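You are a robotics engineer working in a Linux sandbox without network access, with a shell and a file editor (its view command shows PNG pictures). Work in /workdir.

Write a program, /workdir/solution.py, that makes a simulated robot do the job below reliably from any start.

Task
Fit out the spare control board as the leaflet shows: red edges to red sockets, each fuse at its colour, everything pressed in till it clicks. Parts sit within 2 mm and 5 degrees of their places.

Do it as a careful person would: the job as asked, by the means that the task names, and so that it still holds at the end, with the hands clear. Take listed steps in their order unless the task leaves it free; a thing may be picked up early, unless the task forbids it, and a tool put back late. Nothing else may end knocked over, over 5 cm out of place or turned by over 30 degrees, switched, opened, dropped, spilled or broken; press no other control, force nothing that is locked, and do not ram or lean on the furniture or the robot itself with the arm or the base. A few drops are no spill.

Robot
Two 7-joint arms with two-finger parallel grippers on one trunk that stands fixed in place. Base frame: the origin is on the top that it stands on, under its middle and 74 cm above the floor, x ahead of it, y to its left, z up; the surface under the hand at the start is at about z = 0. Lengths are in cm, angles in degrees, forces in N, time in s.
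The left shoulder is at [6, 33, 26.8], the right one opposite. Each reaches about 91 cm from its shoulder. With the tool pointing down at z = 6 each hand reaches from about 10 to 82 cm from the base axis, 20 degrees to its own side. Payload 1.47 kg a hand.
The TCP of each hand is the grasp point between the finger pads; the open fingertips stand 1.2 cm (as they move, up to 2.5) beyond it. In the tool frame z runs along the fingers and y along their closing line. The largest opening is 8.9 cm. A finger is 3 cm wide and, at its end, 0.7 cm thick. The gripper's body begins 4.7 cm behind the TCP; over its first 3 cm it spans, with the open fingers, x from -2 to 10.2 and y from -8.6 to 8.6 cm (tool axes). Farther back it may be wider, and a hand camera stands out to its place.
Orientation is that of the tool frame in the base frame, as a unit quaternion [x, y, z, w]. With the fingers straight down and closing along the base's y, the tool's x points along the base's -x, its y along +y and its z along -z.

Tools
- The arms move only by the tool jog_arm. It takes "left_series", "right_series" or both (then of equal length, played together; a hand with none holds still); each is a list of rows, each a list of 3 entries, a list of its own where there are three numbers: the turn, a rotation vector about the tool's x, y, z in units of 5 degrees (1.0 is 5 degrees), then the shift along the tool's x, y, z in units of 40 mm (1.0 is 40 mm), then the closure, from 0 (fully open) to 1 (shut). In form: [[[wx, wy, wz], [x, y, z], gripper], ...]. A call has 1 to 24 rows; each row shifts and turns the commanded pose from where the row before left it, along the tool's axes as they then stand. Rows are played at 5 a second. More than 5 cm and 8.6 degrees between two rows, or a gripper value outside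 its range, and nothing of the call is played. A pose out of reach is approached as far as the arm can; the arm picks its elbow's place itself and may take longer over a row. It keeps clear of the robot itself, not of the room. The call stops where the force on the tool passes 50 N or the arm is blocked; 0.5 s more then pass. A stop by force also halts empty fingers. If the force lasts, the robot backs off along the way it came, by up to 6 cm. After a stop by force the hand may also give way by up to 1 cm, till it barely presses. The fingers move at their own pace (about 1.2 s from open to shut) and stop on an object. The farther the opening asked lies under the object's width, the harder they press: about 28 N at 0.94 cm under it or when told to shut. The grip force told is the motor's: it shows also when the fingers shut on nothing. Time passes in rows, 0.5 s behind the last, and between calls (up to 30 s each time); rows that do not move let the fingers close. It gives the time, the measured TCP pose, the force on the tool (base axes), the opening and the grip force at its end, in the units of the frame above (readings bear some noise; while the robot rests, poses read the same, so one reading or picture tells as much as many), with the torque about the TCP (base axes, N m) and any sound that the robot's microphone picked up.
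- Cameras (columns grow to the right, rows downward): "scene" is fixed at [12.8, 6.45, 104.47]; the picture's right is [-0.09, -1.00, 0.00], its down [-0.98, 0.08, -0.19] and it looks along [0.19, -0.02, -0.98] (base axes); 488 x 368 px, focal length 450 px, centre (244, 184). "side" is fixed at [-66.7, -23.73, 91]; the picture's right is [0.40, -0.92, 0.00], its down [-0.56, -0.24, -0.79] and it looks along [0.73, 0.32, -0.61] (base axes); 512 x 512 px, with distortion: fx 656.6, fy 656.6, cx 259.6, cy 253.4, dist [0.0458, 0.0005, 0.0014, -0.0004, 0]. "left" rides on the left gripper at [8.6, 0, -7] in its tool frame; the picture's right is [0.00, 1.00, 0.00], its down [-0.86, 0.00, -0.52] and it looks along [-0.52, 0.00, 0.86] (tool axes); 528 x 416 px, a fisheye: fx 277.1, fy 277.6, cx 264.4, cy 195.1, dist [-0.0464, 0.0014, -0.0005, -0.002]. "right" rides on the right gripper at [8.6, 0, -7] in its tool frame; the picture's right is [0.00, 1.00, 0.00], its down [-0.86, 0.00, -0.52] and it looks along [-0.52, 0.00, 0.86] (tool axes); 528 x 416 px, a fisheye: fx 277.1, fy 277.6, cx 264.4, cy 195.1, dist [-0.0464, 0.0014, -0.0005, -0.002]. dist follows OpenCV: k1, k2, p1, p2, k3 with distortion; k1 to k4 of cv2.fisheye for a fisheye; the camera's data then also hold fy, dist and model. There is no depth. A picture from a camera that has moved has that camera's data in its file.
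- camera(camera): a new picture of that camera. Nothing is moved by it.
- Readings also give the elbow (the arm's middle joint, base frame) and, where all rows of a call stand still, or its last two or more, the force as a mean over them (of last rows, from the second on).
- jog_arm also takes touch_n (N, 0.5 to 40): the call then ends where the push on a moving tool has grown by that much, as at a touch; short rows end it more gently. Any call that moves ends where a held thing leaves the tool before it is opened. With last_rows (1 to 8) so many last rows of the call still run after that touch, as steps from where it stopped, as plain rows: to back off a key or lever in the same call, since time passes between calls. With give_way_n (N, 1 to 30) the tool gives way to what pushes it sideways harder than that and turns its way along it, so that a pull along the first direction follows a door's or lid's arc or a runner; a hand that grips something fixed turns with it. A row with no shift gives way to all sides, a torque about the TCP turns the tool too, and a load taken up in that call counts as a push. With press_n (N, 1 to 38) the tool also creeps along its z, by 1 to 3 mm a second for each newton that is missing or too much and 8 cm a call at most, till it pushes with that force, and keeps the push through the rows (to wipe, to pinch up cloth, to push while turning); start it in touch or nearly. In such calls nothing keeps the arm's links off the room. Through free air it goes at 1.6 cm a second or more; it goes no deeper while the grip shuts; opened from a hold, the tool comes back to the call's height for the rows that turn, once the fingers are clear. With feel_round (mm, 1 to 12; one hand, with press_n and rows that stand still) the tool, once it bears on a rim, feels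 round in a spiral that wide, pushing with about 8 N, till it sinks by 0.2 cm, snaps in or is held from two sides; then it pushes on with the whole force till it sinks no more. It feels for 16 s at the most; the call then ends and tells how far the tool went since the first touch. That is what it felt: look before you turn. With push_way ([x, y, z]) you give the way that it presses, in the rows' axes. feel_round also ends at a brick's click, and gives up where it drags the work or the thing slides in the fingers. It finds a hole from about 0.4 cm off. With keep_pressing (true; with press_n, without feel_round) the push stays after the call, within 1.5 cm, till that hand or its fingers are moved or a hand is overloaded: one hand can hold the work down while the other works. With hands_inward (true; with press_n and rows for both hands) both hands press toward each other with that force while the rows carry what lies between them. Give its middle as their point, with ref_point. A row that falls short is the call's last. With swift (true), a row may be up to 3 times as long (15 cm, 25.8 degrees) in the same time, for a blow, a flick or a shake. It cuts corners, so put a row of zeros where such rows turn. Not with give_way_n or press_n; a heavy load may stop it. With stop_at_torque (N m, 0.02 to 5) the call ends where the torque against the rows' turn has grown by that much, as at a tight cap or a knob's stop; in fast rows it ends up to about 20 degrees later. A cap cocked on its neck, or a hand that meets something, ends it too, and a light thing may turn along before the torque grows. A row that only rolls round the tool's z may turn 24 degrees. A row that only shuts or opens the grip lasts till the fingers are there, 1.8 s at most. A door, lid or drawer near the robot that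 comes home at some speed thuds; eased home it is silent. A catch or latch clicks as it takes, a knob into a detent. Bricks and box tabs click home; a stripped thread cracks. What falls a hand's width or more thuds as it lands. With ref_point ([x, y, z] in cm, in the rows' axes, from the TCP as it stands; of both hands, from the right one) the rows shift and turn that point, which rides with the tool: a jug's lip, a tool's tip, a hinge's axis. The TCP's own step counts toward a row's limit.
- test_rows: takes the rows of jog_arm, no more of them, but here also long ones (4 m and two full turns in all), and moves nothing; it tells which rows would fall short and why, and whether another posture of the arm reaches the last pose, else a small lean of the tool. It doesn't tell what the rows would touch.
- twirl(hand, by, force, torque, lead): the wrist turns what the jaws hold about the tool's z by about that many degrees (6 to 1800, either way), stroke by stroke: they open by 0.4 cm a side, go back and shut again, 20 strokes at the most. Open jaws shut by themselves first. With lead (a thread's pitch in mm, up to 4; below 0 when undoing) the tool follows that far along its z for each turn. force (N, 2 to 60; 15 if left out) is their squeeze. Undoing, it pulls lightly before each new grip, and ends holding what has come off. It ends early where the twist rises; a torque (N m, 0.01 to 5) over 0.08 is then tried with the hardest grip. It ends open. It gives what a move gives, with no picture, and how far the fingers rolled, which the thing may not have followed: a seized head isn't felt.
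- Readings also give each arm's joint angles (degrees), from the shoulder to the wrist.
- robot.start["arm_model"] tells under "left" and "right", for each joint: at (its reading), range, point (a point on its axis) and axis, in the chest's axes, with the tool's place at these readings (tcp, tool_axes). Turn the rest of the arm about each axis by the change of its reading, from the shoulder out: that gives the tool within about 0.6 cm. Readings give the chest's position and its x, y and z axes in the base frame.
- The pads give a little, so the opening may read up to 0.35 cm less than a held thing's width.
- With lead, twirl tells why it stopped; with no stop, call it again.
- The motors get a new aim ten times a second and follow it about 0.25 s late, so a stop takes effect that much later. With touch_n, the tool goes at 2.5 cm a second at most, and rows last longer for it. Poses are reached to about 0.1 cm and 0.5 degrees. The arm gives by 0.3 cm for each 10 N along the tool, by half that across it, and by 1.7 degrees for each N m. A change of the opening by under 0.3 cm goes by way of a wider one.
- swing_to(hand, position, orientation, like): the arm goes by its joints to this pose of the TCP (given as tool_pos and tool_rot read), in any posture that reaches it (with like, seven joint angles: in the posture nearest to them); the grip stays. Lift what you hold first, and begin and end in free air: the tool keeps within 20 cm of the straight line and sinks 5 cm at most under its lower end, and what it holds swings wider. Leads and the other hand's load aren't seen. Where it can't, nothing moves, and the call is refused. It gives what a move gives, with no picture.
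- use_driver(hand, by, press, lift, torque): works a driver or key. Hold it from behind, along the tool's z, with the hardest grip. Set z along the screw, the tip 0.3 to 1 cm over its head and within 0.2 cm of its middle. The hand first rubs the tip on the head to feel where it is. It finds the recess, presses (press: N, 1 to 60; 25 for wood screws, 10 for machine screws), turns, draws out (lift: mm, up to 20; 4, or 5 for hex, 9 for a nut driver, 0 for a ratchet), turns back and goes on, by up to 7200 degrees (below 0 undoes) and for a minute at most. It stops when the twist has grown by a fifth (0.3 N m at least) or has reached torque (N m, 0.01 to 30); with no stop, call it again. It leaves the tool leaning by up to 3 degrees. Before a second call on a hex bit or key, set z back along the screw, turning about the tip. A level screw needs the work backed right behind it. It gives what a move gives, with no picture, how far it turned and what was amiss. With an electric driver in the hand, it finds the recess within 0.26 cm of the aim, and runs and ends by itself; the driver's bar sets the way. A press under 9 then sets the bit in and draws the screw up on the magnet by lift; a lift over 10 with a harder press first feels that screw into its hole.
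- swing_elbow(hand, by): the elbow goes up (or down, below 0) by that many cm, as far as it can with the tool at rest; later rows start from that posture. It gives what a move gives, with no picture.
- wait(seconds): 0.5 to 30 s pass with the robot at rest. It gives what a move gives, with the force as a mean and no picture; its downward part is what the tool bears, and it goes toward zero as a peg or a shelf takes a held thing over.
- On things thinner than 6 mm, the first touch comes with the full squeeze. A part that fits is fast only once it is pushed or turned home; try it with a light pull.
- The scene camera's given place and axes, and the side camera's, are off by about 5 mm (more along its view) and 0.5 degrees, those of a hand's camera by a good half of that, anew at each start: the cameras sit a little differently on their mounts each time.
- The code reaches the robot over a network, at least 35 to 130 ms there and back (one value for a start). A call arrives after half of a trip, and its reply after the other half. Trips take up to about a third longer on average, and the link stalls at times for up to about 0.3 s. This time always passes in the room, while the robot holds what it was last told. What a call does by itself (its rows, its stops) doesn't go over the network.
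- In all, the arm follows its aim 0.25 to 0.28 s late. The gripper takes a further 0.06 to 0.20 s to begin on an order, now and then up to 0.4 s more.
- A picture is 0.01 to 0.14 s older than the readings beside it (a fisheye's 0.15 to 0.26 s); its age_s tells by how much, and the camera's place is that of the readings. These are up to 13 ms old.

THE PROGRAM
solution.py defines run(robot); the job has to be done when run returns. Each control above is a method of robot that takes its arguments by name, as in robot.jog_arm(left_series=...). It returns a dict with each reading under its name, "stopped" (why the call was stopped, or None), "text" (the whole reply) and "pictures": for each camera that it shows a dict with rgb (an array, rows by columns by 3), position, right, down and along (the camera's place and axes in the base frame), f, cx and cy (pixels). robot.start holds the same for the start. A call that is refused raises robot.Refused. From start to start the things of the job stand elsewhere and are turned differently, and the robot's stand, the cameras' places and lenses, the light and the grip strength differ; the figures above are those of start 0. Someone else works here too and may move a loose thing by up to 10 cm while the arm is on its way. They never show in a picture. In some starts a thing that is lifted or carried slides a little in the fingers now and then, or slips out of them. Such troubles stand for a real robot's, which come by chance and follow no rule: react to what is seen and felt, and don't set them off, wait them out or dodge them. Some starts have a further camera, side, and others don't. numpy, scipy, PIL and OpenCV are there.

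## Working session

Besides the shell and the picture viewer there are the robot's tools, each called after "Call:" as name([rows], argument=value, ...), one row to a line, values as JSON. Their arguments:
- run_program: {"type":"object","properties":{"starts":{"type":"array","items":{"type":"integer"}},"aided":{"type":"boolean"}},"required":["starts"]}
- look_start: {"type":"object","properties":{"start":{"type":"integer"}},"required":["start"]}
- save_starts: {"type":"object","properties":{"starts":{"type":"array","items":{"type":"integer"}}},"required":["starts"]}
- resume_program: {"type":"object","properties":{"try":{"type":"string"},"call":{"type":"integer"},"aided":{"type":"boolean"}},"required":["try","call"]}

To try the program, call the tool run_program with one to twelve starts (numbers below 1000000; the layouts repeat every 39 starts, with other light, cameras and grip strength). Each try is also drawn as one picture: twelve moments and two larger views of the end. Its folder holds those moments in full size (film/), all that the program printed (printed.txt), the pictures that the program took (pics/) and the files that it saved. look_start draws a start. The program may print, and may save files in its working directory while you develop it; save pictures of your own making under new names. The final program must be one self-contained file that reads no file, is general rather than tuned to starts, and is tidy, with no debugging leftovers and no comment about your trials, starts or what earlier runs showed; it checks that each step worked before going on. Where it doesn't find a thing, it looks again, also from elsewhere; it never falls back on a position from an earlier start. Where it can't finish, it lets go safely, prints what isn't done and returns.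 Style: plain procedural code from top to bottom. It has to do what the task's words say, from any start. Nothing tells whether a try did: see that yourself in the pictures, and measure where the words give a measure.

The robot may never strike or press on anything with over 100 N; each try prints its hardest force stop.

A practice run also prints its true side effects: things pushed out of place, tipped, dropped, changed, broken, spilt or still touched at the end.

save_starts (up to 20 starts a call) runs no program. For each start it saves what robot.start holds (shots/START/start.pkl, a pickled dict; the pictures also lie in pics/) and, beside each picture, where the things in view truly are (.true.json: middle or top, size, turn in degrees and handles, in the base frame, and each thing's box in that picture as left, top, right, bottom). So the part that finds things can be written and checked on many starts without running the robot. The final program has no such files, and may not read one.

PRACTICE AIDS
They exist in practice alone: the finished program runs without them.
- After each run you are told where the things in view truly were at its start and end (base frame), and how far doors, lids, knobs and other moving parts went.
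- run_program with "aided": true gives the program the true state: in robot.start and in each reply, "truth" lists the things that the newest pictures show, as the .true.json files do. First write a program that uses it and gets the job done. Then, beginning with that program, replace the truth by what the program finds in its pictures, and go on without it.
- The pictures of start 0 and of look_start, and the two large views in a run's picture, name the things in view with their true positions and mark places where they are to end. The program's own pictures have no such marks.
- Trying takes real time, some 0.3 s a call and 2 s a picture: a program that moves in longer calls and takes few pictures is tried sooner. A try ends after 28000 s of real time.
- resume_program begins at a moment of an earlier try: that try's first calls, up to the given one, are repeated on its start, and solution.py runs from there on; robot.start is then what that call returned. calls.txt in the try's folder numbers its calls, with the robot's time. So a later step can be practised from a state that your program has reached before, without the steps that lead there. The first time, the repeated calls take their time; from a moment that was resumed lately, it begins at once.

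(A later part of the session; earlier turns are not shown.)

```bash
cd /workdir; cat src/grasp.py src/plan.py
```

```text
# ---------------------------------------------------------------- choosing grasps


def opening_for(width, tight=False):
    """How wide the fingers stand to pass something this wide; tight is for leaving a part in its seat."""
    return width + min(0.45 if tight else 0.8, width)


def solids_near(things, point, reach, grow=0.0):
    """Axes, centres and half sizes of those solids of (model, pose) pairs that come this near the point."""
    axes = np.concatenate([np.broadcast_to(T[:3, :3], (len(model["halves"]), 3, 3)) for model, T in things])
    centres = np.concatenate([apply(T, model["centres"]) for model, T in things])
    halves = np.concatenate([model["halves"] for model, _ in things]) + [grow, grow, 0]
    outside = np.abs(((point - centres)[:, None] @ axes)[:, 0]) - halves
    near = np.linalg.norm(np.maximum(outside, 0), axis=1) < reach
    return axes[near], centres[near], halves[near]


def separation(poses, model, solids):
    """Gaps (poses, solids) between a model in these poses and each solid; below 0 where they overlap."""
    axes, centres, halves = (np.float32(array) for array in solids)
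    poses = np.float32(poses)
    own = axes.transpose(0, 2, 1) @ poses[:, None, :3, :3]
    offsets = (centres - poses[:, None, :3, 3]) @ poses[:, :3, :3]
    straight = np.broadcast_to(np.eye(3, dtype=np.float32), own.shape)
    crossed = np.cross(straight[:, :, :, None], own[:, :, None]).reshape(*own.shape[:2], 9, 3)
    lengths = np.linalg.norm(crossed, axis=-1, keepdims=True)
    ways = np.concatenate([straight, own, np.where(lengths > 0.01, crossed / (lengths + 1e-9), straight[:, :, :1])], 2)
    reach = (np.abs(ways @ own.swapaxes(2, 3)) * halves[:, None]).sum(-1, keepdims=True)
    between = (ways * offsets[:, :, None]).sum(-1, keepdims=True) - np.tensordot(ways, np.float32(model["centres"]), (3, 1))
    return (np.abs(between) - np.tensordot(np.abs(ways), np.float32(model["halves"]), (3, 1)) - reach).max(2).min(-1)


def risk_of(gaps):
    return (2 * np.exp(-np.maximum(gaps, 0) / 0.07) + 30 * np.maximum(-gaps, 0)).sum(-1)


def finger_sweep(width, tight=False):
    """The room that the fingers take as they shut on something this wide, or open from it."""
    tip, inner, outer = finger_tip(width), width / 2, opening_for(width, tight) / 2
    return make_model([("black", -half, half, side * inner, side * (outer + thick), tip - 4.5, tip - back)
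                       for side in (-1, 1) for half, thick, back in ((1.5, 0.62, 0), (0.8, 1.3, 0.7))])


def grips_of(kind):
    for width, depth, bottom, top, axes in GRIPS[kind]:
        half = np.array([width, depth, top - bottom]) / 2
        for axis in map("xyz".index, axes):
            yield {"centre": (bottom + top) / 2 * UP, "half": half, "axis": axis, "width": 2 * half[axis]}


def grip_frames(grip, samples):
    """Tool frames in the part's frame for rows of (angle about the closing line, sideways shift, depth)."""
    closing, first, second = np.roll(np.eye(3), -grip["axis"], 0)
    angle = np.radians(samples[:, :1])
    along = np.cos(angle) * first + np.sin(angle) * second
    across = np.cross(closing, along)
    tools = np.tile(np.eye(4), (len(samples), 1, 1))
    tools[:, :3, 0], tools[:, :3, 1], tools[:, :3, 2] = across, closing, along
    tools[:, :3, 3] = grip["centre"] + across * samples[:, 1:2] + along * (samples[:, 2:3] - finger_tip(grip["width"]))
    return tools


def hold_cost(grip, tools, pressing):
    """Low where the pads cover much of the grip's faces and, for pressing the part in, lie near its upright.

    Also gives the bite: how far the faces reach in between the pads.
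    """
    half, axis = grip["half"], grip["axis"]
    steps = [np.linspace(-1, 1, int(np.clip(half[i] * 16, 3, 40))) if i != axis else [0] for i in range(3)]
    face = grip["centre"] + grid(*steps).reshape(-1, 3) * half
    local = (face - tools[:, None, :3, 3]) @ tools[:, :3, :3]
    behind = finger_tip(grip["width"]) - local[..., 2]
    inside = np.minimum(1.5 - np.abs(local[..., 0]), np.minimum(behind, 2.6 - behind))
    bite = inside.max(1)
    weights = np.clip(inside / 0.15, 0, 1) + 1e-9
    weights /= weights.sum(1, keepdims=True)
    middle = weights @ face
    spread = np.sqrt((weights * ((face - middle[:, None]) ** 2).sum(-1)).sum(1))
    lever = np.linalg.norm(middle[:, :2], axis=1)
    cost = 1.5 * np.exp(-np.maximum(bite - 0.15, 0) / 0.12) + 80 * np.maximum(0.15 - bite, 0)
    cost += 0.2 / (np.maximum(bite, 0) + 0.3) + 0.1 / (spread + 0.05)
    cost += pressing * (np.minimum(0.6 * (lever / (spread + 0.3)) ** 2, 4) + 0.5 * max(0, half[axis] / half[1 - axis] - 1.5))
    return cost, bite


def lean_cost(tools):
    lean = np.degrees(np.arccos(np.clip(-tools[:, 2, 2], -1, 1)))
    return (lean / 60) ** 2 + (np.maximum(lean - 61, 0) / 3) ** 2 + 3 * tools[:, 2, 1] ** 2


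def find_grasps(kind, places, zone=(-20, 20), pressing=False):
    """Grasps that fit the part in all these places, each a pose and the solids round it; best first.

    zone gives the heights, on the part, between which the fingers have to stay. With pressing, the last place is the seat.
    """
    model, grasps, random = MODELS[kind], [], state["random"]
    for grip in grips_of(kind):
        axis, fingers = grip["axis"], finger_sweep(grip["width"])
        sweeps = [fingers] * (len(places) - 1) + [finger_sweep(grip["width"], pressing)]
        wider = np.abs(model["centres"] - grip["centre"])[:, axis] + model["halves"][:, axis] > grip["half"][axis] + 0.03
        centres = np.vstack([model["centres"][wider], (zone[0] - 20) * UP, (zone[1] + 20) * UP])
        own = np.tile(np.eye(3), (len(centres), 1, 1)), centres, np.vstack([model["halves"][wider], np.full((2, 3), 20)])
        angles = np.arange(0, 360, 10.0)[:, None]
        tools = grip_frames(grip, angles * [1, 0, 0])
        angles = angles[np.max([lean_cost(pose @ tools) for pose, _ in places], 0) < 12]
        if not len(angles) or (axis == 2 and (pressing or zone[1] < 20)) or (axis == 1 and pressing and kind in ON_PIN_ROWS):
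            continue
        best = angles * [1, 0, 0]
        for spread in (1, 0.5, 0.25, 0.12, 0.06, 0.03):
            samples = best[:, None] + random.normal(0, spread * np.array([12, 1.2, 0.8]), (len(best), 32, 3))
            samples[:, 0] = best
            samples[..., 0] = np.clip(samples[..., 0], angles - 5, angles + 5)
            samples = samples.reshape(-1, 3)
            tools = grip_frames(grip, samples)
            costs, bites = hold_cost(grip, tools, pressing)
            costs += risk_of(separation(tools, fingers, own))
            for (pose, solids), sweep in zip(places, sweeps):
                costs += lean_cost(pose @ tools) + risk_of(separation(pose @ tools, sweep, solids))
            rows = np.arange(len(best)) * 32 + costs.reshape(-1, 32).argmin(1)
            best = samples[rows]
        grasps += [dict(grip, cost=costs[row], bite=bites[row], tool=tools[row] @ flip)
                   for row in rows for flip in (np.eye(4), HALF_TURN) if costs[row] < 12]
    return sorted(grasps, key=lambda grasp: grasp["cost"])[:72]


# ---------------------------------------------------------------- planning a move: grasp, hand and where to

HOVER, MEETING_GAP = 5.5, 13
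# Spare room kept from the leaflet and the walls; it is given up bit by bit for a part that lies close to them.
WALL_MARGINS = (2.0, 0.5, -1.0)


def note_obstacles():
    """Lists, as boxes, all the low things that the arms must keep off."""
    things = scenery()
    if "map" in state:
        layers = state["map"]["layers"]
        for layer, half, height in ((layers[..., 0], 1.0, 2.2), (hue_layer(layers, "fan bridge"), 2.5, 4.0)):
            stray = make_model([block("grey", 0, 0, 2 * half, 2 * half, -0.7, height - 0.7)])
            things += [(stray, frame(None, point)) for point in map_peaks(layer, 0.6, 0.35)[0][:25]]
    state["low boxes"] = [(T @ frame(None, middle_of(model)), np.subtract(*model["bounds"][::-1]) / 2) for model, T in things]


def place_among(kind, pose, things, grow=0.0):
    return pose, solids_near([BENCH] + things, apply(pose, middle_of(MODELS[kind])), min(radius_of(kind), 3.5) + 4.5, grow)


def raised(tool, height):
    """The tool pose this much higher, along the steepest way that keeps the fingers beside what they grip."""
    return shifted(tool, height * unit(UP - tool[2, 1] * tool[:3, 1]))


def arm_options(hand, tools, width):
    """For each tool pose, what it costs the arm to come down to it, and its postures."""
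    other, knuckles = state["parking"][other_hand(hand)], [[0, side * (width / 2 + 1.5), -3.5, 2.0] for side in (-1, 1)]
    postures, costs = zip(*find_postures(hand, tools, knuckles, other, 0.4, 10))
    costs = np.array([0.35 * min(each, default=np.inf) for each in costs])
    good = np.flatnonzero(costs < np.inf)
    if len(good):
        above, reached = solve_postures(hand, [raised(tools[i], HOVER) for i in good], [postures[i][0] for i in good])
        gaps = clearances(hand, above, [[0, side * (width / 2 + 0.4), 0.8, 2.2] for side in (-1, 1)], other).min(1)
        costs[good] += np.where(reached & (gaps > -0.3), np.maximum(1 - gaps, 0), np.inf)
    return costs, postures


def with_hands(grasps, poses):
    """The better of those grasps, each with a hand, that an arm can make with the part in all these poses; best first."""
    moves = []
    for first in range(0, len(grasps), 24):
        if any(move["cost"] < grasps[first]["cost"] + 1.5 * len(poses) for move in moves):
            break
        for hand in HANDS:
            options = [dict(grasp, hand=hand, postures=[]) for grasp in grasps[first:first + 24]]
            for pose in poses:
                if options:
                    costs, postures = arm_options(hand, [pose @ option["tool"] for option in options], options[0]["width"])
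                    options = [dict(option, cost=option["cost"] + cost, postures=option["postures"] + [found])
                               for option, cost, found in zip(options, costs, postures) if cost < np.inf]
            moves += options
    for move in moves:
        move["cost"] += 0.25 * (move["hand"] != state["active"]) + state["random"].uniform(0, 0.01 + 0.5 * state["setbacks"])
    return sorted(moves, key=lambda move: move["cost"])


def seat_poses(kind, place):
    seat = state["board"] @ frame(None, place)
    return [seat, seat @ HALF_TURN] if kind in EITHER_WAY_ROUND else [seat]


def plan_fitting(part, place):
    """The best way to take the part straight to its seat, or None."""
    kind, others, moves = part["kind"], scenery([part]), []
    start = place_among(kind, part["pose"], others, 0.08)
    for seat in seat_poses(kind, place):
        grasps = find_grasps(kind, [start, place_among(kind, seat, others)], pressing=True)
        moves += [dict(move, goal=seat, fitting=True) for move in with_hands(grasps, [part["pose"], seat])]
    return min(moves, key=lambda move: move["cost"], default=None)


def drawn_back(tool, distance):
    return tool @ frame(None, [0, 0, -distance])


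def hands_apart(first, second):
    """Least gap between the bodies of two hands at these tool poses."""
    others = np.c_[apply(second, HAND_BALLS[:, :3]), HAND_BALLS[:, 3]]
    return ball_gap(apply(first, HAND_BALLS[:, :3])[None], HAND_BALLS[:, 3], others)[0]


def arms_apart(hand, joints, other):
    """Least gap between the two arms in these postures, but for that between their hands."""
    arm = state["arms"][hand]
    gaps = np.linalg.norm(arm_balls(hand, joints)[0][:, None] - arm_balls(other_hand(hand), other)[0], axis=-1)
    in_hand = arm["links"] == 6
    return (gaps - arm["radii"][:, None] - arm["radii"])[~(in_hand[:, None] & in_hand)].min()


def plan_meeting(give, take):
    """Where, low over the bench, both hands can hold the part: its cost, the part's pose and the arms' postures."""
    random, count = state["random"], 3000
    poses = np.tile(np.eye(4), (count, 1, 1))
    poses[:, :3, :3] = Rotation.from_quat(random.normal(size=(count, 4))).as_matrix()
    spots = random.uniform([-36, -22, 6], [36, 10, 20], (count, 3))
    poses[:, :3, 3] = apply(state["board"], spots)
    own = spots[:, 2] / 8 + 1.5 * (np.abs(spots[:, :2]) < (12, 9)).all(1)
    costs = own.copy()
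    for move in (give, take):
        along = poses[:, :3, :3] @ move["tool"][:3, 2]
        wrists = poses[:, :3, 3] - 20 * along
        reach = np.linalg.norm(wrists - state["arms"][move["hand"]]["points"][0], axis=1)
        costs += 1.5 * along[:, 2] + ((reach - 40) / 20) ** 2 + np.maximum(9 - wrists[:, 2], 0)
    chosen = np.argsort(costs)[:40]
    poses, own = poses[chosen], own[chosen]
    fingers = [[0, 0, 1.5, 3.5]]
    giving, taking = (find_postures(move["hand"], poses @ move["tool"], fingers, None, 1.5, 8) for move in (give, take))
    best = (np.inf, None, None)
    for pose, cost, (first, first_costs), (second, second_costs) in zip(poses, own, giving, taking):
        if len(first) and len(second):
            room = arms_apart(give["hand"], first[0], second[0])
            cost += 0.5 * (first_costs[0] + second_costs[0]) + np.maximum(8 - room, 0) / 2
            if room > 3 and cost < best[0]:
                before, reached = solve_postures(take["hand"], drawn_back(pose @ take["tool"], MEETING_GAP), second[0])
                margin = joint_margin(take["hand"], np.vstack([before, second[:1]])).min()
                if reached[0] and margin > 10 and clearances(take["hand"], before, fingers, first[0]).min() > 0:
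                    best = (cost, pose, (first[:1], before))
    return best


def plan_handing(part, place):
    """The best way to pick the part up with one hand and fit it with the other, or None."""
    kind, others, takers = part["kind"], scenery([part]), []
    if kind not in WAISTS:
        return None
    start = place_among(kind, part["pose"], others, 0.08)
    givers = with_hands(find_grasps(kind, [start], (-20, WAISTS[kind])), [part["pose"]])
    for seat in seat_poses(kind, place):
        grasps = find_grasps(kind, [place_among(kind, seat, others)], (WAISTS[kind] - 0.13, 20), True)
        takers += [dict(move, goal=seat, fitting=True) for move in with_hands(grasps[:10], [seat]) or with_hands(grasps, [seat])]
    pairs = sorted(((give["cost"] + take["cost"], give, take) for give in givers for take in takers
                    if give["hand"] != take["hand"]), key=lambda pair: pair[0])
    moves = []
    for cost, give, take in pairs[:60]:
        room = hands_apart(give["tool"], take["tool"])
        if room > 1.5 and len(moves) < 3:
            more, meeting, postures = plan_meeting(give, take)
            moves.append(dict(give, cost=cost + 0.4 * more + max(0, 3 - room), taker=take, meeting=meeting, meeting_postures=postures))
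    return min((move for move in moves if move["cost"] < np.inf), key=lambda move: move["cost"], default=None)


def resting_pose(kind, up):
    model, rot = MODELS[kind], tilting(np.array(up, float), UP)
    return frame(rot, -rot @ middle_of(model) * [1, 1, 0] - (bounding_corners(model) @ rot[2]).min() * UP)


def free_spots(part, count):
    """Frames on bare bench, turned at random, with room for the part and the fingers; and what each costs."""
    chart = state["map"]
    points = chart["points"][::3, ::3] * [1, 1, 0]
    bare = chart["inside"] & (chart["weight"] > 0.15) & (blur(chart["layers"][..., 0].copy(), 1) < 0.25)
    room = cv2.distanceTransform(np.pad(bare, 1).astype(np.uint8), cv2.DIST_L2, 5)[1:-1:3, 1:-1:3] * CELL
    for model, T in scenery([part]):
        lo, hi = model["bounds"]
        room = np.minimum(room, box_distance(points, [(T @ frame(None, (lo + hi) / 2), (hi - lo) / 2)]))
    room -= radius_of(part["kind"])
    costs = np.maximum(5 - room, 0) / 3 + sum(np.linalg.norm(points - T[:3, 3], axis=-1) for T in (part["pose"], state["board"])) / 80
    well_inside = (np.abs(apply(inverse(state["board"]), points)[..., :2] - [0, -4]) < (42, 22)).all(-1)
    points, costs = points[well_inside], (costs + 20 * (room < 2.2))[well_inside]
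    chosen = np.argsort(costs + state["random"].exponential(2.5, len(costs)))[:count]
    return np.array([frame(turn("z", 137.5 * i), points[k]) for i, k in enumerate(chosen)]), costs[chosen]


def best_at_spots(moves, poses):
    """For each of the part's poses, the cheapest of a few of these moves, its cost and its postures there."""
    few = [move for hand in HANDS for move in [move for move in moves if move["hand"] == hand][:2]]
    options = [arm_options(move["hand"], poses @ move["tool"], move["width"]) for move in few]
    table = np.array([move["cost"] + costs for move, (costs, _) in zip(few, options)])
    return table.min(0), [(few[k], options[k][1][i]) for i, k in enumerate(table.argmin(0))]


def next_moves(kind, rest, place, others):
    """The moves with which a part that rests like this could go on toward its seat, and what that way costs besides."""
    fitting = [move for seat in seat_poses(kind, place)
               for move in with_hands(find_grasps(kind, [rest, place_among(kind, seat, others)], pressing=True), [seat])]
    ways = [(fitting, 0), (with_hands(find_grasps(kind, [rest, place_among(kind, resting_pose(kind, UP), [])])[:1], []), 6)]
    if kind in WAISTS:
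        ways.append((with_hands(find_grasps(kind, [rest], (-20, WAISTS[kind]))[:1], []), 4))
    ways = [(sorted(moves, key=lambda move: move["cost"]), extra) for moves, extra in ways if moves]
    return min(ways, key=lambda way: way[0][0]["cost"] + way[1], default=([], 0))


def plan_setting_down(part, place):
    """The best way to lay the part on a free spot so that it is easier to fit from there, or None."""
    kind, others, moves = part["kind"], scenery([part]), []
    start = place_among(kind, part["pose"], others, 0.08)
    spots, spot_costs = free_spots(part, 48)
    flat, on_end = [(0, 1, 0), (0, -1, 0)], [(1, 0, 0), (-1, 0, 0)]
    for ups in [flat] if kind in FUSES.values() else [[UP], flat + on_end, [-UP]]:
        for up in ups:
            rest = place_among(kind, resting_pose(kind, up), [])
            first = with_hands(find_grasps(kind, [start, rest]), [part["pose"]])
            second, extra = next_moves(kind, rest, place, others) if first else ([], 0)
            if second:
                costs, chosen = best_at_spots(first, spots @ rest[0])
                costs = costs + spot_costs + best_at_spots(second, spots @ rest[0])[0] + extra
                move, postures = chosen[costs.argmin()]
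                if costs.min() < np.inf:
                    moves.append(dict(move, cost=costs.min(), goal=spots[costs.argmin()] @ rest[0], fitting=False,
                                      postures=move["postures"] + [postures]))
        if moves:
            break
    return min(moves, key=lambda move: move["cost"], default=None)


def best_move(part, place):
    best = None
    for planner, extra, good_enough in ((plan_fitting, 0, 4), (plan_handing, 1, 10), (plan_setting_down, 2, 0)):
        move = planner(part, place)
        if move is not None and (best is None or move["cost"] + extra < best["cost"]):
            best = dict(move, cost=move["cost"] + extra)
        if best is not None and best["cost"] < good_enough:
            break
    return best


def plan_move(part, place):
    """What to move next, and how: the part itself, or else a loose neighbour that is in its way."""
    note_obstacles()
    for state["wall margin"] in WALL_MARGINS:
        best = best_move(part, place)
        if best is not None:
            break
    else:
        state["wall margin"] = WALL_MARGINS[0]
    if best is None or (state["setbacks"] > 2 and state["random"].uniform() < 0.5):
        for other in loose_parts():
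            things = [(MODELS[other["kind"]], other["pose"])]
            near = any(len(solids_near(things, at, radius_of(part["kind"]) + 1.5)[0]) for at in (centre_of(part), apply(state["board"], place)))
            move = plan_setting_down(other, PLACES[other["kind"]]) if near and other is not part else None
            if move is not None:
                return other, move
    return part, best
```

```bash
cd /workdir; cat src/finding.py
```

```text
# ---------------------------------------------------------------- looking round

TILT_COSTS = {"above": {-31: 0, -15: 0.7, 0: 2}, "close": {15: 0, 0: 0.4, 28: 0.8, -20: 1.2}, "board": {0: 0, 15: 1, -15: 1}}


def sight_cost(cameras, target):
    """Low for camera places from which nothing known stands before the target."""
    ways = cameras - target
    lengths = np.linalg.norm(ways, axis=1)[:, None, None]
    points = target + ways[:, None] / lengths * (2.5 + (lengths - 2.5) * np.linspace(0, 1, 14)[:, None] ** 1.5)
    fixed = np.vstack([TRUNK_BALLS] + [state["arms"][hand]["column"] for hand in HANDS])
    tall = np.minimum(box_distance(points, state["walls"]).min(1), ball_gap(points, np.zeros(14), fixed))
    return 8 * (tall < 0.3) + 1.5 * (box_distance(points, state["low boxes"]).min(1) < 0)


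def view_of(target, distance, manner, earlier=(), hands=HANDS, spread=45):
    """A picture of the target, from a side that the earlier views have not had; None if no hand gets near."""
    off_axis = np.radians({"above": 31, "close": 22, "board": 15}[manner])
    azimuths = np.arange(0, 360, 30) + state["random"].uniform(0, 30)
    turns = [turn("z", azimuth) @ POINT_DOWN @ turn("y", -tilt) for tilt in TILT_COSTS[manner] for azimuth in azimuths]
    lens = state["camera_in_tool"]["left"][:3, 3]
    for reach in (distance, distance + 8, distance + 18):
        local = lens + reach * np.array([-np.sin(off_axis), 0, np.cos(off_axis)])
        poses = np.array([frame(rot, target - rot @ local) for rot in turns])
        cameras = poses[:, :3, :3] @ lens + poses[:, :3, 3]
        penalties = np.repeat(list(TILT_COSTS[manner].values()), len(azimuths)) + sight_cost(cameras, target)
        for view in earlier:
            alike = np.clip((cameras - target) @ unit(view["camera"][:3, 3] - target) / reach, -1, 1)
            penalties += np.maximum(0, spread - np.degrees(np.arccos(alike))) / 3
        options = []
        for hand in sorted(hands, key=lambda hand: hand != state["active"]):
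            if not options or options[0][0] > 4.5:
                found = find_postures(hand, poses, [[0, 0, 0.8, 2.6]], state["parking"][other_hand(hand)], 1.2, 7)
                for T, (postures, costs), penalty in zip(poses, found, penalties):
                    way = np.abs((postures - joints_of(hand)) * [1, 1, 1, 1, 0.7, 0.7, 0.4]).max(1) / 60
                    totals = 0.6 * costs + way + penalty + 1.0 * (hand != state["active"])
                    options += [(totals.min(), hand, T, postures[np.argsort(totals)])] if len(totals) and penalty < 8 else []
                options.sort(key=lambda option: option[0])
        for _, hand, T, postures in options[:3]:
            take_up(hand)
            if state["closure"][hand] < 1:
                set_gap(hand, 0)
            if travel(hand, T, postures):
                return look(hand)
    return None


def note_room(views):
    """Finds the leaflet anew, and lists it with the walls that stand round the bench."""
    board, leaflet = state["board"], find_leaflet(views)
    state["leaflet"] = leaflet
    state["walls"] = [(board @ frame(None, [0, 92, 0]), np.array([300, 50, 300])),
                      (board @ frame(None, [-111, 0, 0]), np.array([50, 300, 300])),
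                      (board @ frame(None, [95, 32, 13]), np.array([28, 12, 14])),
                      (leaflet @ PANEL @ frame(None, [0, 16.2, -0.2]), np.array([21, 16.3, 0.5])),
                      (leaflet @ frame(None, [0, 5, 6.7]), np.array([21, 5, 6.6]))]


def first_look():
    """Finds the board and the leaflet, with the hands high and their cameras turned this way and that."""
    views = [make_view(name, picture) for name, picture in state["readings"]["pictures"].items()]
    for hand in HANDS:
        state["closure"][hand] = 1.0
    wrist = frame(None, [0, 0, -17])
    raised = {hand: shifted(T, max(0, 30 - T[2, 3]) * UP) for hand, T in state["tool"].items()}
    for pitch, roll in ((35, 0), (10, 25), (10, -25), (-20, 0)):
        for hand in HANDS:
            jog(hand, raised[hand] @ wrist @ frame(turn("x", roll) @ turn("y", pitch)) @ inverse(wrist), step=3)
            views.append(look(hand))
        state["board"] = find_board(views)
        if state["board"] is not None:
            note_room(views)
            return views
    return None


def board_views(hand):
    """Close pictures of the board from three sides, each of which improves what is known of the camera's mount."""
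    views = []
    for _ in range(3):
        view = view_of(apply(state["board"], [0, 0, 1.5]), 15, "board", views, [hand], 30)
        if view is not None:
            sight_board(view, [(ROUGH, 5), (MEDIUM, 4), (FINE, 5)])
            calibrate()
            views.append(view)
    return views


def recalibrate(close, views):
    """Fits the board anew in its close views, now that the mounts are nearly known; the fingertips help."""
    for hand in HANDS:
        sight_fingertips(hand, views)
    for _ in range(3):
        state["sightings"] = {hand: [] for hand in HANDS}
        for view in close:
            sight_board(view, [(MEDIUM, 3), (FINE, 6)])
        calibrate()
    trace("calibrated", state["fingertips"], state["mount"])


def survey(views, first_time=False):
    """Looks over the whole bench, finds the holders and maps what else lies there."""
    close = []
    for hand, places in zip(HANDS, ([(-27, -12), (-27, 10), (0, 10)], [(0, -14), (27, -12), (27, 10)])):
        if first_time:
            close += board_views(hand)
        views += filter(None, [view_of(apply(state["board"], [x, y, 0]), 30, "above") for x, y in places])
    views = [view for view in views if view["name"] in HANDS] + close
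    if first_time:
        recalibrate(close, views)
        for view in views:
            view["camera"] = view["nominal"] @ state["mount"][view["name"]]
        note_room(views)
    state["holders"], state["tried"] = find_holders(views), []
    clear_map()
    update_map(views)
    note_obstacles()


def glance(at):
    """Maps the surroundings of a place anew."""
    update_map(list(filter(None, [view_of(at * [1, 1, 0], 30, "above")])))
    note_obstacles()


def settled(kind, T):
    """The pose levelled, where it is nearly so, and set on what it lies on."""
    model = MODELS[kind]
    middle = apply(T, middle_of(model))
    rot = T[:3, :3] @ tilting(unit(T[2, :3] * (np.abs(T[2, :3]) > 0.075)), T[2, :3])
    poses = np.array([frame(rot, middle - rot @ middle_of(model) + rise * UP) for rise in np.arange(-0.34, 0.35, 0.02)])
    ground = solids_near([BENCH] + scenery(state["parts"]), middle, radius_of(kind) + 4)
    free = separation(poses, model, ground).min(1, initial=9) > -0.015
    return poses[free.argmax() or len(poses) // 2]


def refit(part, views, spread):
    """Fits a part that lies still to new views, and tells whether it is there."""
    kind, T, screens = part["kind"], part["pose"], scenery([part])
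    for levels in ([(ROUGH, 3), (MEDIUM, 3)], [(FINE, 4)]):
        T = settled(kind, T)
        T = fit(MODELS[kind], T, views, levels, (T, 30 * firmness_of([spread, spread, 0.04], [2, 2, 40 * spread])), screens)[0]
    verdict = judge(kind, T, views, screens)
    trace("refit", part, (T, verdict))
    if verdict["good"]:
        part["pose"] = T
    return verdict["good"]


def loose_parts():
    return [part for part in state["parts"] if not part["seated"]]


def forget(part):
    state["parts"] = [other for other in state["parts"] if other is not part]


def lose(part, at):
    """Notes that a part is not where it was thought to be, and where to look for it first."""
    forget(part)
    state["hints"].append(np.array(at))
    state["tried"] = [place for place in state["tried"] if np.linalg.norm(place - at) > 15]


def still_wanted(kind):
    return COUNTS[kind] - sum(part["kind"] == kind and part["seated"] for part in state["parts"])


def identify(views, near):
    """The part that best explains the strange thing near this point, or None."""
    steps = np.arange(-2, 2.1, 0.1)
    points = grid(near[0] + steps, near[1] + steps, near[2:])[:, :, 0]
    areas = np.mean([[sampled(view, layer * view["judged"], points).sum() / 100 for layer in cv2.split(view["strange"])]
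                     for view in views], 0)
    best, most = None, 0
    for kind in KEY_COLOURS:
        own, known = hue_layer(areas, kind), sum(part["kind"] == kind for part in state["parts"])
        wanted = still_wanted(kind) and (known < COUNTS[kind] or own > 0.3 * areas[0])
        coloured = own > 0.25 * min(1.0, 0.3 * areas[0]) + 0.4 * areas[1:].max()
        plain = (kind in DRIVERS or kind == "radio module") and areas[1:].max() < 0.35 * areas[0]
        if wanted and (coloured or plain) and areas[0] > 0.5 * min(radius_of(kind), 3) ** 2:
            T = recognise(views, near, kind)
            verdict = judge(kind, T, views, scenery())
            trace("identify", (kind, near, areas), (T, verdict))
            part = {"kind": kind, "pose": T, "seated": False}
            apart_from_known = all(np.linalg.norm(centre_of(part) - centre_of(other)) > 1 for other in state["parts"])
            in_the_open = not len(solids_near(scenery(), centre_of(part), 0.01)[0])
            clear = verdict["good"] and verdict["fine"] > 0.35 and verdict["hue"] > 0.35
            if clear and apart_from_known and in_the_open and verdict["gain"] > max(most, 60 * radius_of(kind) ** 2):
                best, most = part, verdict["gain"]
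    return best


def close_views(at, size):
    """Pictures from two sides of a thing of this radius."""
    views = []
    for _ in range(2):
        views += filter(None, [view_of(at, 13 + 1.6 * size, "close", views)])
    return views


def inspect(at, size):
    """Looks closely at a place, and brings what is known of the things there up to date."""
    state["tried"].append(at)
    views = close_views(at, size)
    if len(views) < 2:
        return
    for holder in state["holders"]:
        if np.abs(apply(inverse(holder["pose"]), at)[:2] / (11, 8)).max() < 1:
            T, share = fit_flat(MODELS[holder["kind"]], holder["pose"], views, scenery([holder]))
            holder["pose"] = T if share > 0.15 else holder["pose"]
    for part in loose_parts():
        if np.linalg.norm((centre_of(part) - at)[:2]) < 4 and not refit(part, views, 0.2):
            forget(part)
    update_map(views)
    done = []
    for _ in range(4):
        peaks = [peak for peak in map_peaks(state["map"]["layers"][..., 0], 0.5, 0.15)[0]
                 if np.linalg.norm((peak - at)[:2]) < 3.5 + size and all(np.linalg.norm(peak - other) > 1.5 for other in done)]
        if not peaks:
            break
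        peak = min(peaks, key=lambda peak: np.linalg.norm(peak - at))
        part = identify(views, peak)
        if part is None or np.linalg.norm(centre_of(part) - peak) < radius_of(part["kind"]):
            done.append(peak)
        if part is not None:
            same = [other for other in loose_parts() if other["kind"] == part["kind"]]
            if len(same) >= still_wanted(part["kind"]):
                forget(same[0])
            state["parts"].append(part)
            refit(part, views, 0.1)
            update_map(views)
    for part in loose_parts():
        part["inspected"] = part.get("inspected") or np.linalg.norm((centre_of(part) - at)[:2]) < 1 + 1.2 * size
    note_obstacles()


def likeliest_place(kind):
    """Where on the map a part of this kind most likely lies, and how likely."""
    layers, sigma = state["map"]["layers"], 0.45 * radius_of(kind)
    own = hue_layer(layers, kind)
    layer = 0.6 * layers[..., 0] + own - 0.5 * layers[..., 1:].max(-1) if kind == "radio module" else own + 0.1 * layers[..., 0]
    places, heights = map_peaks(layer, sigma, 0.02)
    for place in state["tried"]:
        heights = heights * np.where(np.linalg.norm((places - place)[:, :2], axis=1) < 2.5, 0.15, 1)
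    return (places[heights.argmax()], heights.max()) if len(places) else (None, 0)


def least_seen_place():
    chart = state["map"]
    local = apply(inverse(state["board"]), chart["points"])
    unseen = chart["inside"] * np.exp(-chart["weight"] / 0.15) * (np.abs(local[..., :2]) < (44, 26)).all(-1)
    unseen = blur(unseen, 3 / CELL) * state["random"].uniform(0.5, 1, unseen.shape)
    return chart["points"].reshape(-1, 3)[unseen.argmax()]


def check_board():
    """Inspects whatever unknown thing lies on the board."""
    for _ in range(3):
        peaks = [peak for peak in map_peaks(state["map"]["layers"][..., 0], 0.5, 0.4)[0]
                 if (np.abs(apply(inverse(state["board"]), peak)[:2]) < (10, 7)).all()
                 and all(np.linalg.norm((peak - place)[:2]) > 1.5 for place in state["tried"])]
        if peaks:
            inspect(peaks[0], 1.5)


def find_part(kind):
    """A loose part of this kind, seen from close by; None if it is nowhere to be found."""
    while state["hints"]:
        glance(state["hints"].pop())
        check_board()
    for attempt in range(1, 30):
        known = [part for part in loose_parts() if part["kind"] == kind]
        part = min(known, key=lambda part: apart(part["pose"], state["board"])[0], default=None)
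        place, likelihood = likeliest_place(kind)
        if part is not None and part.get("inspected"):
            return part
        if part is not None:
            part["inspected"] = True
            inspect(centre_of(part), radius_of(kind))
        elif attempt % 10 == 0:
            survey([])
        elif place is None or (likelihood < 0.1 and attempt % 2):
            glance(least_seen_place())
        else:
            inspect(place, radius_of(kind))
    return None
```

```bash
cd /workdir; cat src/job.py src/dev.py
```

```text
# ---------------------------------------------------------------- taking, fitting and laying down parts

ATTEMPTS = 20
# Where to try in turn to get the pins in: how far along the hand camera's view, and how far across it.
SEARCH = [(0, 0), (0.15, 0), (-0.15, 0), (0, 0.14), (0, -0.14)]


def hover(hand, tool, postures):
    """Brings the tool to a stand above this pose, in a posture from which it can go straight down to it."""
    take_up(hand)
    goal = raised(tool, HOVER)
    above, reached = solve_postures(hand, goal, postures)
    above = above[reached][:4]
    return travel(hand, goal, above[np.argsort(np.abs(above - joints_of(hand)).max(1) / 100 + np.arange(len(above)) / 2)])


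def back_off(hand, height=5.0):
    jog(hand, raised(state["tool"][hand], height), step=1.5, touch_n=15)


def holds(hand, move):
    return -0.4 < state["readings"][hand + "_finger_gap"] - move["width"] < 0.3


def carries(hand, move):
    """Whether the fingers still have the part, though maybe not as they took it."""
    return holds(hand, move) or state["readings"][hand + "_finger_gap"] > 0.15


def let_go(hand, move, part, tight=False):
    """Opens the fingers a little and lifts them clear."""
    part["pose"] = state["tool"][hand] @ part["in_hand"]
    set_gap(hand, opening_for(max(move["width"], state["readings"][hand + "_finger_gap"]), tight))
    state["held"][hand] = None
    state["parts"].append(part)
    back_off(hand)


def note_held(part, move, sure_way):
    """Notes how the part lies in the shut fingers; sure_way is the direction along which its place is best known."""
    tool, gripped = state["tool"][move["hand"]], move["centre"]
    in_hand = inverse(tool) @ part["pose"]
    rot = tilting(in_hand[:3, move["axis"]], [0, np.sign(in_hand[1, move["axis"]]), 0]) @ in_hand[:3, :3]
    part["in_hand"] = frame(rot, apply(in_hand, gripped) * [1, 0, 1] - rot @ gripped)
    part["sure way"] = sure_way @ tool[:3, :3]
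    state["held"][move["hand"]] = part


def pick(part, move):
    """Takes the part and lifts it; tells whether it is in the hand."""
    hand = move["hand"]
    if not hover(hand, part["pose"] @ move["tool"], move["postures"][0]):
        return False
    set_gap(hand, opening_for(move["width"]))
    for height, spread in ((4.0, 0.25), (1.0, 0.08)):
        stopped = creep(hand, raised(part["pose"] @ move["tool"], height))["stopped"]
        if stopped or not refit(part, [look(hand)], spread):
            back_off(hand, HOVER - height)
            lose(part, centre_of(part))
            return False
    goal = part["pose"] @ move["tool"]
    creep(hand, raised(goal, 0.5), raised(goal, min(0, move["bite"] - 0.3)), step=0.25, touch_n=5)
    trace("at grasp", hand, goal)
    if apart(state["tool"][hand], goal)[0] < 0.4:
        set_gap(hand, 0)
    if not holds(hand, move):
        set_gap(hand, opening_for(move["width"]))
        back_off(hand)
        lose(part, centre_of(part))
        return False
    note_held(part, move, UP)
    forget(part)
    note_obstacles()
    back_off(hand)
    return True


def hand_over(part, give):
    """Passes the held part to the other hand; tells whether that one now holds it."""
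    take, model = give["taker"], MODELS[part["kind"]]
    first, second = give["hand"], take["hand"]
    if not travel(first, give["meeting"] @ give["tool"], give["meeting_postures"][0]) or not holds(first, give):
        return False
    views = [look(first)]
    if not measure_held(part, views[0]):
        return False
    tool = state["tool"][first]
    part["pose"] = tool @ part["in_hand"]
    set_gap(second, take["width"] + 1.0)
    before = drawn_back(part["pose"] @ take["tool"], MEETING_GAP)
    if not travel(second, before, solve_postures(second, before, give["meeting_postures"][1])[0]):
        return False
    for distance in (3.0, 1.0):
        if creep(second, drawn_back(part["pose"] @ take["tool"], distance), touch_n=4)["stopped"]:
            break
        views = [views[0], look(second)]
        anchor = (part["pose"], 30 * in_axes(firmness_of([0.15, 0.04, 0.15], [1, 6, 1]), tool))
        part["pose"] = fit(model, part["pose"], views, [(MEDIUM, 3), (FINE, 4)], anchor, views[0]["fingers"])[0]
        trace("meeting", part, (difference(part["pose"], anchor[0]), judge(part["kind"], part["pose"], views[1:], views[0]["fingers"])))
    else:
        goal = part["pose"] @ take["tool"]
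        creep(second, goal, step=0.25, touch_n=3)
        trace("at grasp", second, goal)
        if apart(state["tool"][second], goal)[0] < 0.25 and holds(first, give):
            set_gap(second, 0)
    taken = holds(second, take)
    if taken:
        note_held(part, take, tool[:3, 1])
        state["held"][first] = None
    set_gap(*((first, opening_for(give["width"])) if taken else (second, opening_for(take["width"]))))
    jog(second, before, step=2, touch_n=10)
    take_up(second if taken else first)
    return taken


def measure_held(part, view):
    """Finds in the hand's own view where the part sits in the fingers; tells whether it is as it should be."""
    kind = part["kind"]
    model, tool, screens = MODELS[kind], view["tool"], scenery()
    known = tool @ part["in_hand"]
    loose = 30 * in_axes(firmness_of([0.4, 0.06, 0.4], [1.5, 12, 1.5]), tool)
    T = fit(model, known, [view], [(ROUGH, 4), (MEDIUM, 4)], (known, loose), screens, 20)[0]
    ray = unit(apply(T, middle_of(model)) - view["camera"][:3, 3])
    slid = np.linalg.norm(np.cross(ray, apply(T, middle_of(model)) - apply(known, middle_of(model))))
    way = tool[:3, :3] @ part["sure way"]
    loose[:3, :3] += 30 * np.outer(way, way) / (0.04 + max(0, slid - 0.1)) ** 2
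    T = fit(model, T, [view], [(MEDIUM, 2), (FINE, 5)], (known, loose), screens)[0]
    verdict = judge(kind, T, [view], screens)
    trace("held", part, (inverse(tool) @ T, slid, verdict))
    hardly_visible = view["gap"] < 0.8
    if hardly_visible:
        recognised = verdict["share"] > 0.5 and slid > 0.25
    else:
        recognised = verdict["share"] > 0.3 and (kind not in DRIVERS or verdict["hue"] > 0.25)
        recognised |= max(verdict["share"], verdict["fine"]) > 0.1 and verdict["hue"] > 0.75 and slid < 0.2
    if recognised:
        part["in_hand"] = inverse(tool) @ T
    return recognised or hardly_visible


def aim_at_seat(part, move):
    """The tool pose that puts the held part in its seat, as the hand's camera shows the two; None if the part is lost."""
    view = look(move["hand"])
    if not holds(move["hand"], move) or not measure_held(part, view):
        return None
    screens = scenery()[1:] + [(MODELS[part["kind"]], view["tool"] @ part["in_hand"])]
    anchor = (state["board"], 50 * firmness_of([0.08, 0.08, 0.04], 0.15))
    board = fit(MODELS["board"], state["board"], [view], [(MEDIUM, 2), (FINE, 3)], anchor, screens)[0]
    goal = board @ inverse(state["board"]) @ move["goal"] @ inverse(part["in_hand"])
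    trace("over seat", move["hand"], (goal, board))
    return goal


def height_over(hand, goal):
    return state["tool"][hand][2, 3] - goal[2, 3]


def push_in(hand, goal, entry, force, spiral):
    """Lowers the pins into the socket and presses; where they bear on its rim, they feel for the holes."""
    above = shifted(goal, (entry + 0.15) * UP)
    for _ in range(3):
        creep(hand, above)
        if np.linalg.norm(difference(state["tool"][hand], above)[:2]) < 0.07:
            break
    trace("at grasp", hand, goal)
    state["clicked"] = False
    creep(hand, shifted(goal, -0.1 * UP), step=0.1, touch_n=5)
    trace("pushed", hand, goal)
    pressing = {"rest": 5, "press_n": force, "push_way": (-state["tool"][hand][2, :3]).tolist()}
    if not state["clicked"] and height_over(hand, goal) > 0.2:
        jog(hand, feel_round=spiral, **pressing)
        trace("pushed", hand, goal)
    if not state["clicked"] and height_over(hand, goal) < entry - 0.2:
        jog(hand, **pressing)
        trace("pushed", hand, goal)


def pull_out(hand, goal, height):
    """Draws the held part straight up to this height over its seat."""
    for _ in range(4):
        if height_over(hand, goal) < height - 0.2:
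            jog(hand, shifted(state["tool"][hand], (height - height_over(hand, goal)) * UP), step=0.2)


def insert(part, move, rim):
    """Lines the held part up over its seat and pushes it in; tells whether it clicked in its place."""
    hand, entry, in_rows = move["hand"], rim - move["goal"][2, 3], part["kind"] in ON_PIN_ROWS
    creep(hand, shifted(move["goal"] @ inverse(part["in_hand"]), (entry + 2.2) * UP))
    goal = aim_at_seat(part, move)
    for along, across in SEARCH:
        if goal is not None:
            creep(hand, shifted(goal, (entry + 0.45) * UP))
            goal = aim_at_seat(part, move)
        if goal is None or height_over(hand, goal) > entry + 0.9:
            return False
        sideways = unit(goal[:3, 1] * [1, 1, 0])
        offset = along * np.cross(sideways, UP) + (0.4 if in_rows else 1) * across * sideways
        push_in(hand, shifted(goal, offset), entry, 20 if part["kind"] == "host module" else 15, 1.5 if in_rows else 2)
        beside = in_rows and abs(difference(state["tool"][hand], goal)[:3] @ sideways) > 0.12
        if state["clicked"] and not beside:
            return True
        pull_out(hand, goal, entry + 0.45)
    return False


def set_down(part, move, pose):
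    """Lowers the held part to this pose till it touches, and lets go."""
    hand = move["hand"]
    creep(hand, raised(pose @ inverse(part["in_hand"]), 1.5))
    measure_held(part, look(hand))
    goal = pose @ inverse(part["in_hand"])
    creep(hand, raised(goal, 0.5))
    for _ in range(2):
        creep(hand, raised(goal, -0.3), step=0.15, touch_n=3)
        if height_over(hand, goal) < 0.2:
            break
    let_go(hand, move, part)


def press_home(part):
    """Presses on the part with the shut fingertips; tells whether it clicked."""
    model, state["clicked"] = MODELS[part["kind"]], False
    top = apply(part["pose"], model["bounds"][1] * UP)
    fingers = make_model(finger_boxes(0)[:2] + finger_boxes(0)[3:5])
    tools = np.array([frame(turn("z", heading(part["pose"]) + yaw) @ POINT_DOWN, top + finger_tip(0) * UP) for yaw in range(0, 360, 30)])
    risks = risk_of(separation(tools, fingers, solids_near([BENCH] + scenery([part]), top, 5)))
    grasps = [{"cost": risk, "tool": inverse(part["pose"]) @ tool, "width": 0} for risk, tool in zip(risks, tools)]
    for move in with_hands(grasps, [part["pose"]])[:2]:
        hand, goal = move["hand"], part["pose"] @ move["tool"]
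        if hover(hand, goal, move["postures"][0]):
            set_gap(hand, 0)
            jog(hand, shifted(goal, UP), touch_n=6)
            look(hand)
            jog(hand, shifted(goal, 0.3 * UP), shifted(goal, -1.5 * UP), step=0.15, touch_n=20)
            back_off(hand)
            break
    return state["clicked"]


def near_seat(part, seat):
    middle = middle_of(MODELS[part["kind"]])
    offset = apply(part["pose"], middle) - apply(seat, middle)
    trace("off seat", part, (np.linalg.norm(offset[:2]), offset[2], apart(part["pose"], seat)[1]))
    return np.linalg.norm(offset[:2]) < 0.3 and offset[2] < 0.7 and apart(part["pose"], seat)[1] < 10


def shows_seated(part, seat, views):
    """Whether the views show the part in its seat, the right way round."""
    model, screens = MODELS[part["kind"]], scenery([part])
    anchor = (seat, 30 * firmness_of([0.3, 0.3, 0.06], 8))
    part["pose"] = fit(model, seat, views, [(ROUGH, 3), (MEDIUM, 3), (FINE, 4)], anchor, screens)[0]
    verdict = judge(part["kind"], part["pose"], views, screens)
    trace("seated", part, verdict)
    return (verdict["good"] or verdict["share"] > 0.3) and verdict["lead"] > -0.1 and near_seat(part, seat)


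def confirm_seated(part, seat):
    """Looks at a part that has clicked, if need be from elsewhere too, and notes it as fitted if it sits right."""
    part["seated"] = state["clicked"] and (shows_seated(part, seat, [look(state["active"])])
                                           or shows_seated(part, seat, close_views(seat[:3, 3] + UP, radius_of(part["kind"]))))
    if part["seated"]:
        part["pose"] = seat
    else:
        lose(part, seat[:3, 3])
    return part["seated"]


def put_aside(part, move, pose):
    """Lays the part, if it is still held, on a free spot, the same side up as in this pose."""
    hand = move["hand"]
    jog(hand, rest=4)
    poses = free_spots(part, 24)[0] @ resting_pose(part["kind"], pose[2, :3])
    costs, postures = arm_options(hand, poses @ inverse(part["in_hand"]), move["width"])
    for i in np.argsort(costs)[:3]:
        if carries(hand, move) and hover(hand, poses[i] @ inverse(part["in_hand"]), postures[i]) and carries(hand, move):
            set_down(part, move, poses[i])
            return
    if carries(hand, move):
        jog(hand, shifted(state["tool"][hand], -state["tool"][hand][2, 3] * UP), step=0.4, touch_n=3)
        let_go(hand, move, part)
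    state["held"][hand] = None
    lose(part, state["tool"][hand][:3, 3])


def carry(part, move, rim):
    """Takes the part to its seat or to a better spot; tells whether it now sits in its seat."""
    if not pick(part, move):
        return False
    if "taker" in move:
        origin = part["pose"]
        if not hand_over(part, move):
            put_aside(part, move, origin)
            return False
        move = move["taker"]
    hand, goal = move["hand"], move["goal"]
    if not (holds(hand, move) and hover(hand, goal @ inverse(part["in_hand"]), move["postures"][-1]) and holds(hand, move)):
        put_aside(part, move, goal)
    elif not move["fitting"]:
        set_down(part, move, goal)
    elif insert(part, move, rim):
        let_go(hand, move, part, tight=True)
        return confirm_seated(part, goal)
    else:
        back_off(hand, 4.0)
        put_aside(part, move, goal)
        state["hints"].append(goal[:3, 3])
    return False


def fit_part(kind, place, rim):
    """Finds a part of this kind and fits it in its place; tells whether that worked."""
    for attempt in range(ATTEMPTS):
        state["setbacks"], state["wall margin"] = max(0, attempt - 1), WALL_MARGINS[0]
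        part = find_part(kind)
        if part is None:
            return False
        seats = [seat for seat in seat_poses(kind, place) if apart(seat, part["pose"])[0] < 1 and near_seat(part, seat)]
        if seats and press_home(part):
            if confirm_seated(part, seats[0]):
                return True
            continue
        moved, move = plan_move(part, place)
        trace("plan", moved, move)
        if move is None:
            lose(part, centre_of(part))
        elif carry(moved, move, rim):
            return True
    return False


def prepare(robot):
    state.clear()
    state.update(robot=robot, readings=dict(robot.start), random=np.random.default_rng(0), clicked=False, setbacks=0,
                 active="left", parts=[], holders=[], hints=[], tried=[], closure={hand: 0.0 for hand in HANDS},
                 held={hand: None for hand in HANDS}, mount={hand: np.eye(4) for hand in HANDS},
                 sightings={hand: [] for hand in HANDS}, fingertips={})
    state["wall margin"] = WALL_MARGINS[0]
    state["tool"] = {hand: tool_pose(hand) for hand in HANDS}
    state["arms"] = {hand: read_arm_model(hand) for hand in HANDS}
    state["camera_in_tool"] = {hand: inverse(tool_pose(hand)) @ camera_frame(robot.start["pictures"][hand]) for hand in HANDS}


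def run(robot):
    prepare(robot)
    views = first_look()
    if views is None:
        print("The board was not found; nothing is fitted.")
        return
    note_obstacles()
    state["parking"] = {hand: choose_parking(hand) for hand in HANDS}
    survey(views, first_time=True)
    del views
    for kind in ("fan bridge", "host module"):
        find_part(kind)
    check_board()
    for number, step in enumerate(STEPS):
        if not fit_part(*step):
            print("Not fitted:", ", ".join(kind for kind, _, _ in STEPS[number:]))
            break
    else:
        print("All parts are fitted.")
    for hand in HANDS:
        park(hand)
import pickle, copy
np.set_printoptions(precision=2, suppress=True, linewidth=250)
DEV={'n':0,'t0':time.time(),'truth':[],'cpu':0,'where':{}}
def log(*a):
    with open('log.txt','a') as f: print(*a,file=f)
def deg(d): return np.r_[d[:3],np.degrees(d[3:])]
def onb(p): return apply(inverse(state['board']),p) if state.get('board') is not None else np.array(p)
def vs(j): return 'sh %.2f fi %.2f hue %.2f lead %.2f g %d %s'%(j['share'],j['fine'],j['hue'],j['lead'],j['gain'],'GOOD' if j['good'] else 'bad')
def er(kind,T):
    c=apply(T,middle_of(MODELS[kind])); th=[t for t in DEV['truth'] if t['name'].split()[-1]==kind.split()[-1]]
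    if th:
        t=min(th,key=lambda t:np.linalg.norm(c-t['centre']))
        if np.linalg.norm(c-t['centre'])<3: return "[err %d,%d,%d tilt %d/%d]"%(*np.round(100*(c-t['centre'])@state['board'][:3,:3]),np.degrees(np.arccos(min(1,T[2,2]))).round(),t['tilt'])
    return ''
def ps(kind,T): return f"{kind} {onb(apply(T,middle_of(MODELS[kind])))} up {T[2,:3]} {er(kind,T)}"
def trace(name,a,r):
    if name in('ranked',): return
    if name in('swing_to','jog_arm'): DEV['cpu']=time.process_time()
    if name=='refused': log('REFUSED',a,r)
    elif name=='picture':
        DEV['n']+=1
        keep={k:copy.deepcopy(state.get(k)) for k in('board','mount','leaflet','holders','parts','held','camera_in_tool','parking','walls')}
        pickle.dump(dict(pic={k:v for k,v in a.items() if k!='rgb'},cam=r['name'],state=keep,readings={k:v for k,v in state['readings'].items() if k not in('pictures','text','arm_model','truth')}),open(f"v{DEV['n']:03d}.pkl",'wb'))
        log(f"  pic {DEV['n']} {r['name']}")
    elif name in('swing_to','jog_arm'):
        h=a.get('hand') or ('left' if 'left_series' in a else 'right')
        log('    ',name[:3],h[0],'t',r['clock'],onb(r[h+'_tool_pos']),'lean %.0f'%np.degrees(np.arccos(min(1,-tool_pose(h)[2,2]))),'gap',r[h+'_finger_gap'],'F',r[h+'_wrist_force'],('dq %.0f'%np.abs(np.array(r[h+'_joint angles'])-a['like']).max()) if 'like' in a else '',
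            ('STOP '+r['stopped'].replace('the force on the tool changed by as much as was asked','touch').split(';')[0][:120]) if r['stopped'] else '',('HEARD '+str(r['heard'])) if r.get('heard') else '','real %.0f'%(time.time()-DEV['t0']))
    elif name=='board': log('board score %.2f'%a,[round(f[1],2) for f in r])
    elif name=='holder': log('holder score %.2f'%a,[round(f[2],2) for f in r],onb(r[0][1][:3,3]),{h:deg(difference(state['mount'][h],np.eye(4))) for h in HANDS})
    elif name=='calibrated': log('calibrated tips',list(a),{h:deg(difference(r[h],np.eye(4))) for h in HANDS},state['board'][:3,3])
    elif name=='identify': log('  identify at',onb(a[1]),a[2].round(1),ps(a[0],r[0]),vs(r[1]))
    elif name=='refit': log('  refit',ps(a['kind'],r[0]),'moved',deg(difference(r[0],a['pose'])),vs(r[1]))
    elif name=='plan':
        ln=lambda T:round(np.degrees(np.arccos(-T[2,2])))*(1 if T[2,0]>0 else -1); m=r
        ds=lambda m:f"{m['hand']} cost {m['cost']:.2f} grip {int(m['centre'][2]>.95)},{m['axis']} bite {m['bite']:.2f} tip {apply(m['tool'],[0,0,finger_tip(m['width'])])}"
        if m is None: t='None'
        elif 'taker' in m: t=f"HAND {ds(m)} lean {ln(a['pose']@m['tool'])} | {ds(m['taker'])} lean {ln(m['taker']['goal']@m['taker']['tool'])} meet {onb(m['meeting'][:3,3]).round()} {ln(m['meeting']@m['tool'])} {ln(m['meeting']@m['taker']['tool'])}"
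        else: t=f"{'FIT' if m['fitting'] else 'down'} {ds(m)} lean {ln(a['pose']@m['tool'])} -> {ln(m['goal']@m['tool'])} to {onb(m['goal'][:3,3])}"
        log('PLAN',ps(a['kind'],a['pose']),t)
    elif name=='meeting': log('  meeting',ps(a['kind'],a['pose']),'moved',deg(r[0]),vs(r[1]))
    elif name in('at grasp','pushed'): log('  '+name,'tool off',np.kron(np.eye(2),state['board'][:3,:3].T)@deg(difference(state['tool'][a],r)))
    elif name=='over seat': log('  over seat: tool off',np.kron(np.eye(2),state['board'][:3,:3].T)@deg(difference(state['tool'][a],r[0])),'board seen',deg(difference(r[1],state['board'])))
    elif name=='held':
        h=next(h for h in HANDS if state['held'][h] is a); T=state['tool'][h]@r[0]
        log('  held change',deg(difference(r[0],a['in_hand'])),'slid %.2f'%r[1],vs(r[2]),'was',er(a['kind'],state['tool'][h]@a['in_hand']),'now',er(a['kind'],T))
    elif name=='seated': log('SEATED?',ps(a['kind'],a['pose']),vs(r))
    elif name=='off seat': log('  off seat %.2f %.2f %.1f'%r)
    elif name=='travel':
        if r!='there': log('  TRAVEL',a[0],r,'zone' if a[2] else '',joints_of(a[0]).round(),travel_gaps(a[0],joints_of(a[0]),a[2])[0],a[1].round(),travel_gaps(a[0],a[1],a[2])[0])
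    else: log(name,a,r)
_run=run
def run(robot):
    pickle.dump({k:v for k,v in robot.start.items() if k!='pictures'},open('start.pkl','wb'))
    def note(r):
        th=r.get('truth'); th=th['things'] if isinstance(th,dict) else th
        if th is not None:
            DEV['truth']=th
            for t in th:
                if t['name'][-4:] in('flet','lder') and state.get('board') is not None and abs(onb(t['centre'])[0])<55:
                    w=(t['centre'],t['yaw']); o=DEV['where'].setdefault(t['name'],w)
                    if o!=w: log('MOVED',t['name'],o,w); DEV['where'][t['name']]=w
        return r
    class Wrapped:
        start=robot.start; Refused=robot.Refused
        def camera(self,**k): return note(robot.camera(**k))
        def __getattr__(self,n): return getattr(robot,n)
        def swing_to(self,**k):
            h=k['hand']; rec=dict(hand=h,q0=joints_of(h),like=np.array(k['like']),other=joints_of(other_hand(h)),t0=state['readings']['clock'],gap=state['readings'][h+'_finger_gap'],held=state['held'][h] is not None,cpu=time.process_time()-DEV['cpu'])
            try:
                r=robot.swing_to(**k); rec.update(q1=np.array(r[h+'_joint angles']),t1=r['clock'],stopped=r['stopped'],text=r['text'][:200]); return r
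            finally:
                with open('swings.pkl','ab') as f: pickle.dump(rec,f)
    try: _run(Wrapped())
    except Exception:
        import traceback; log(traceback.format_exc()); raise
```

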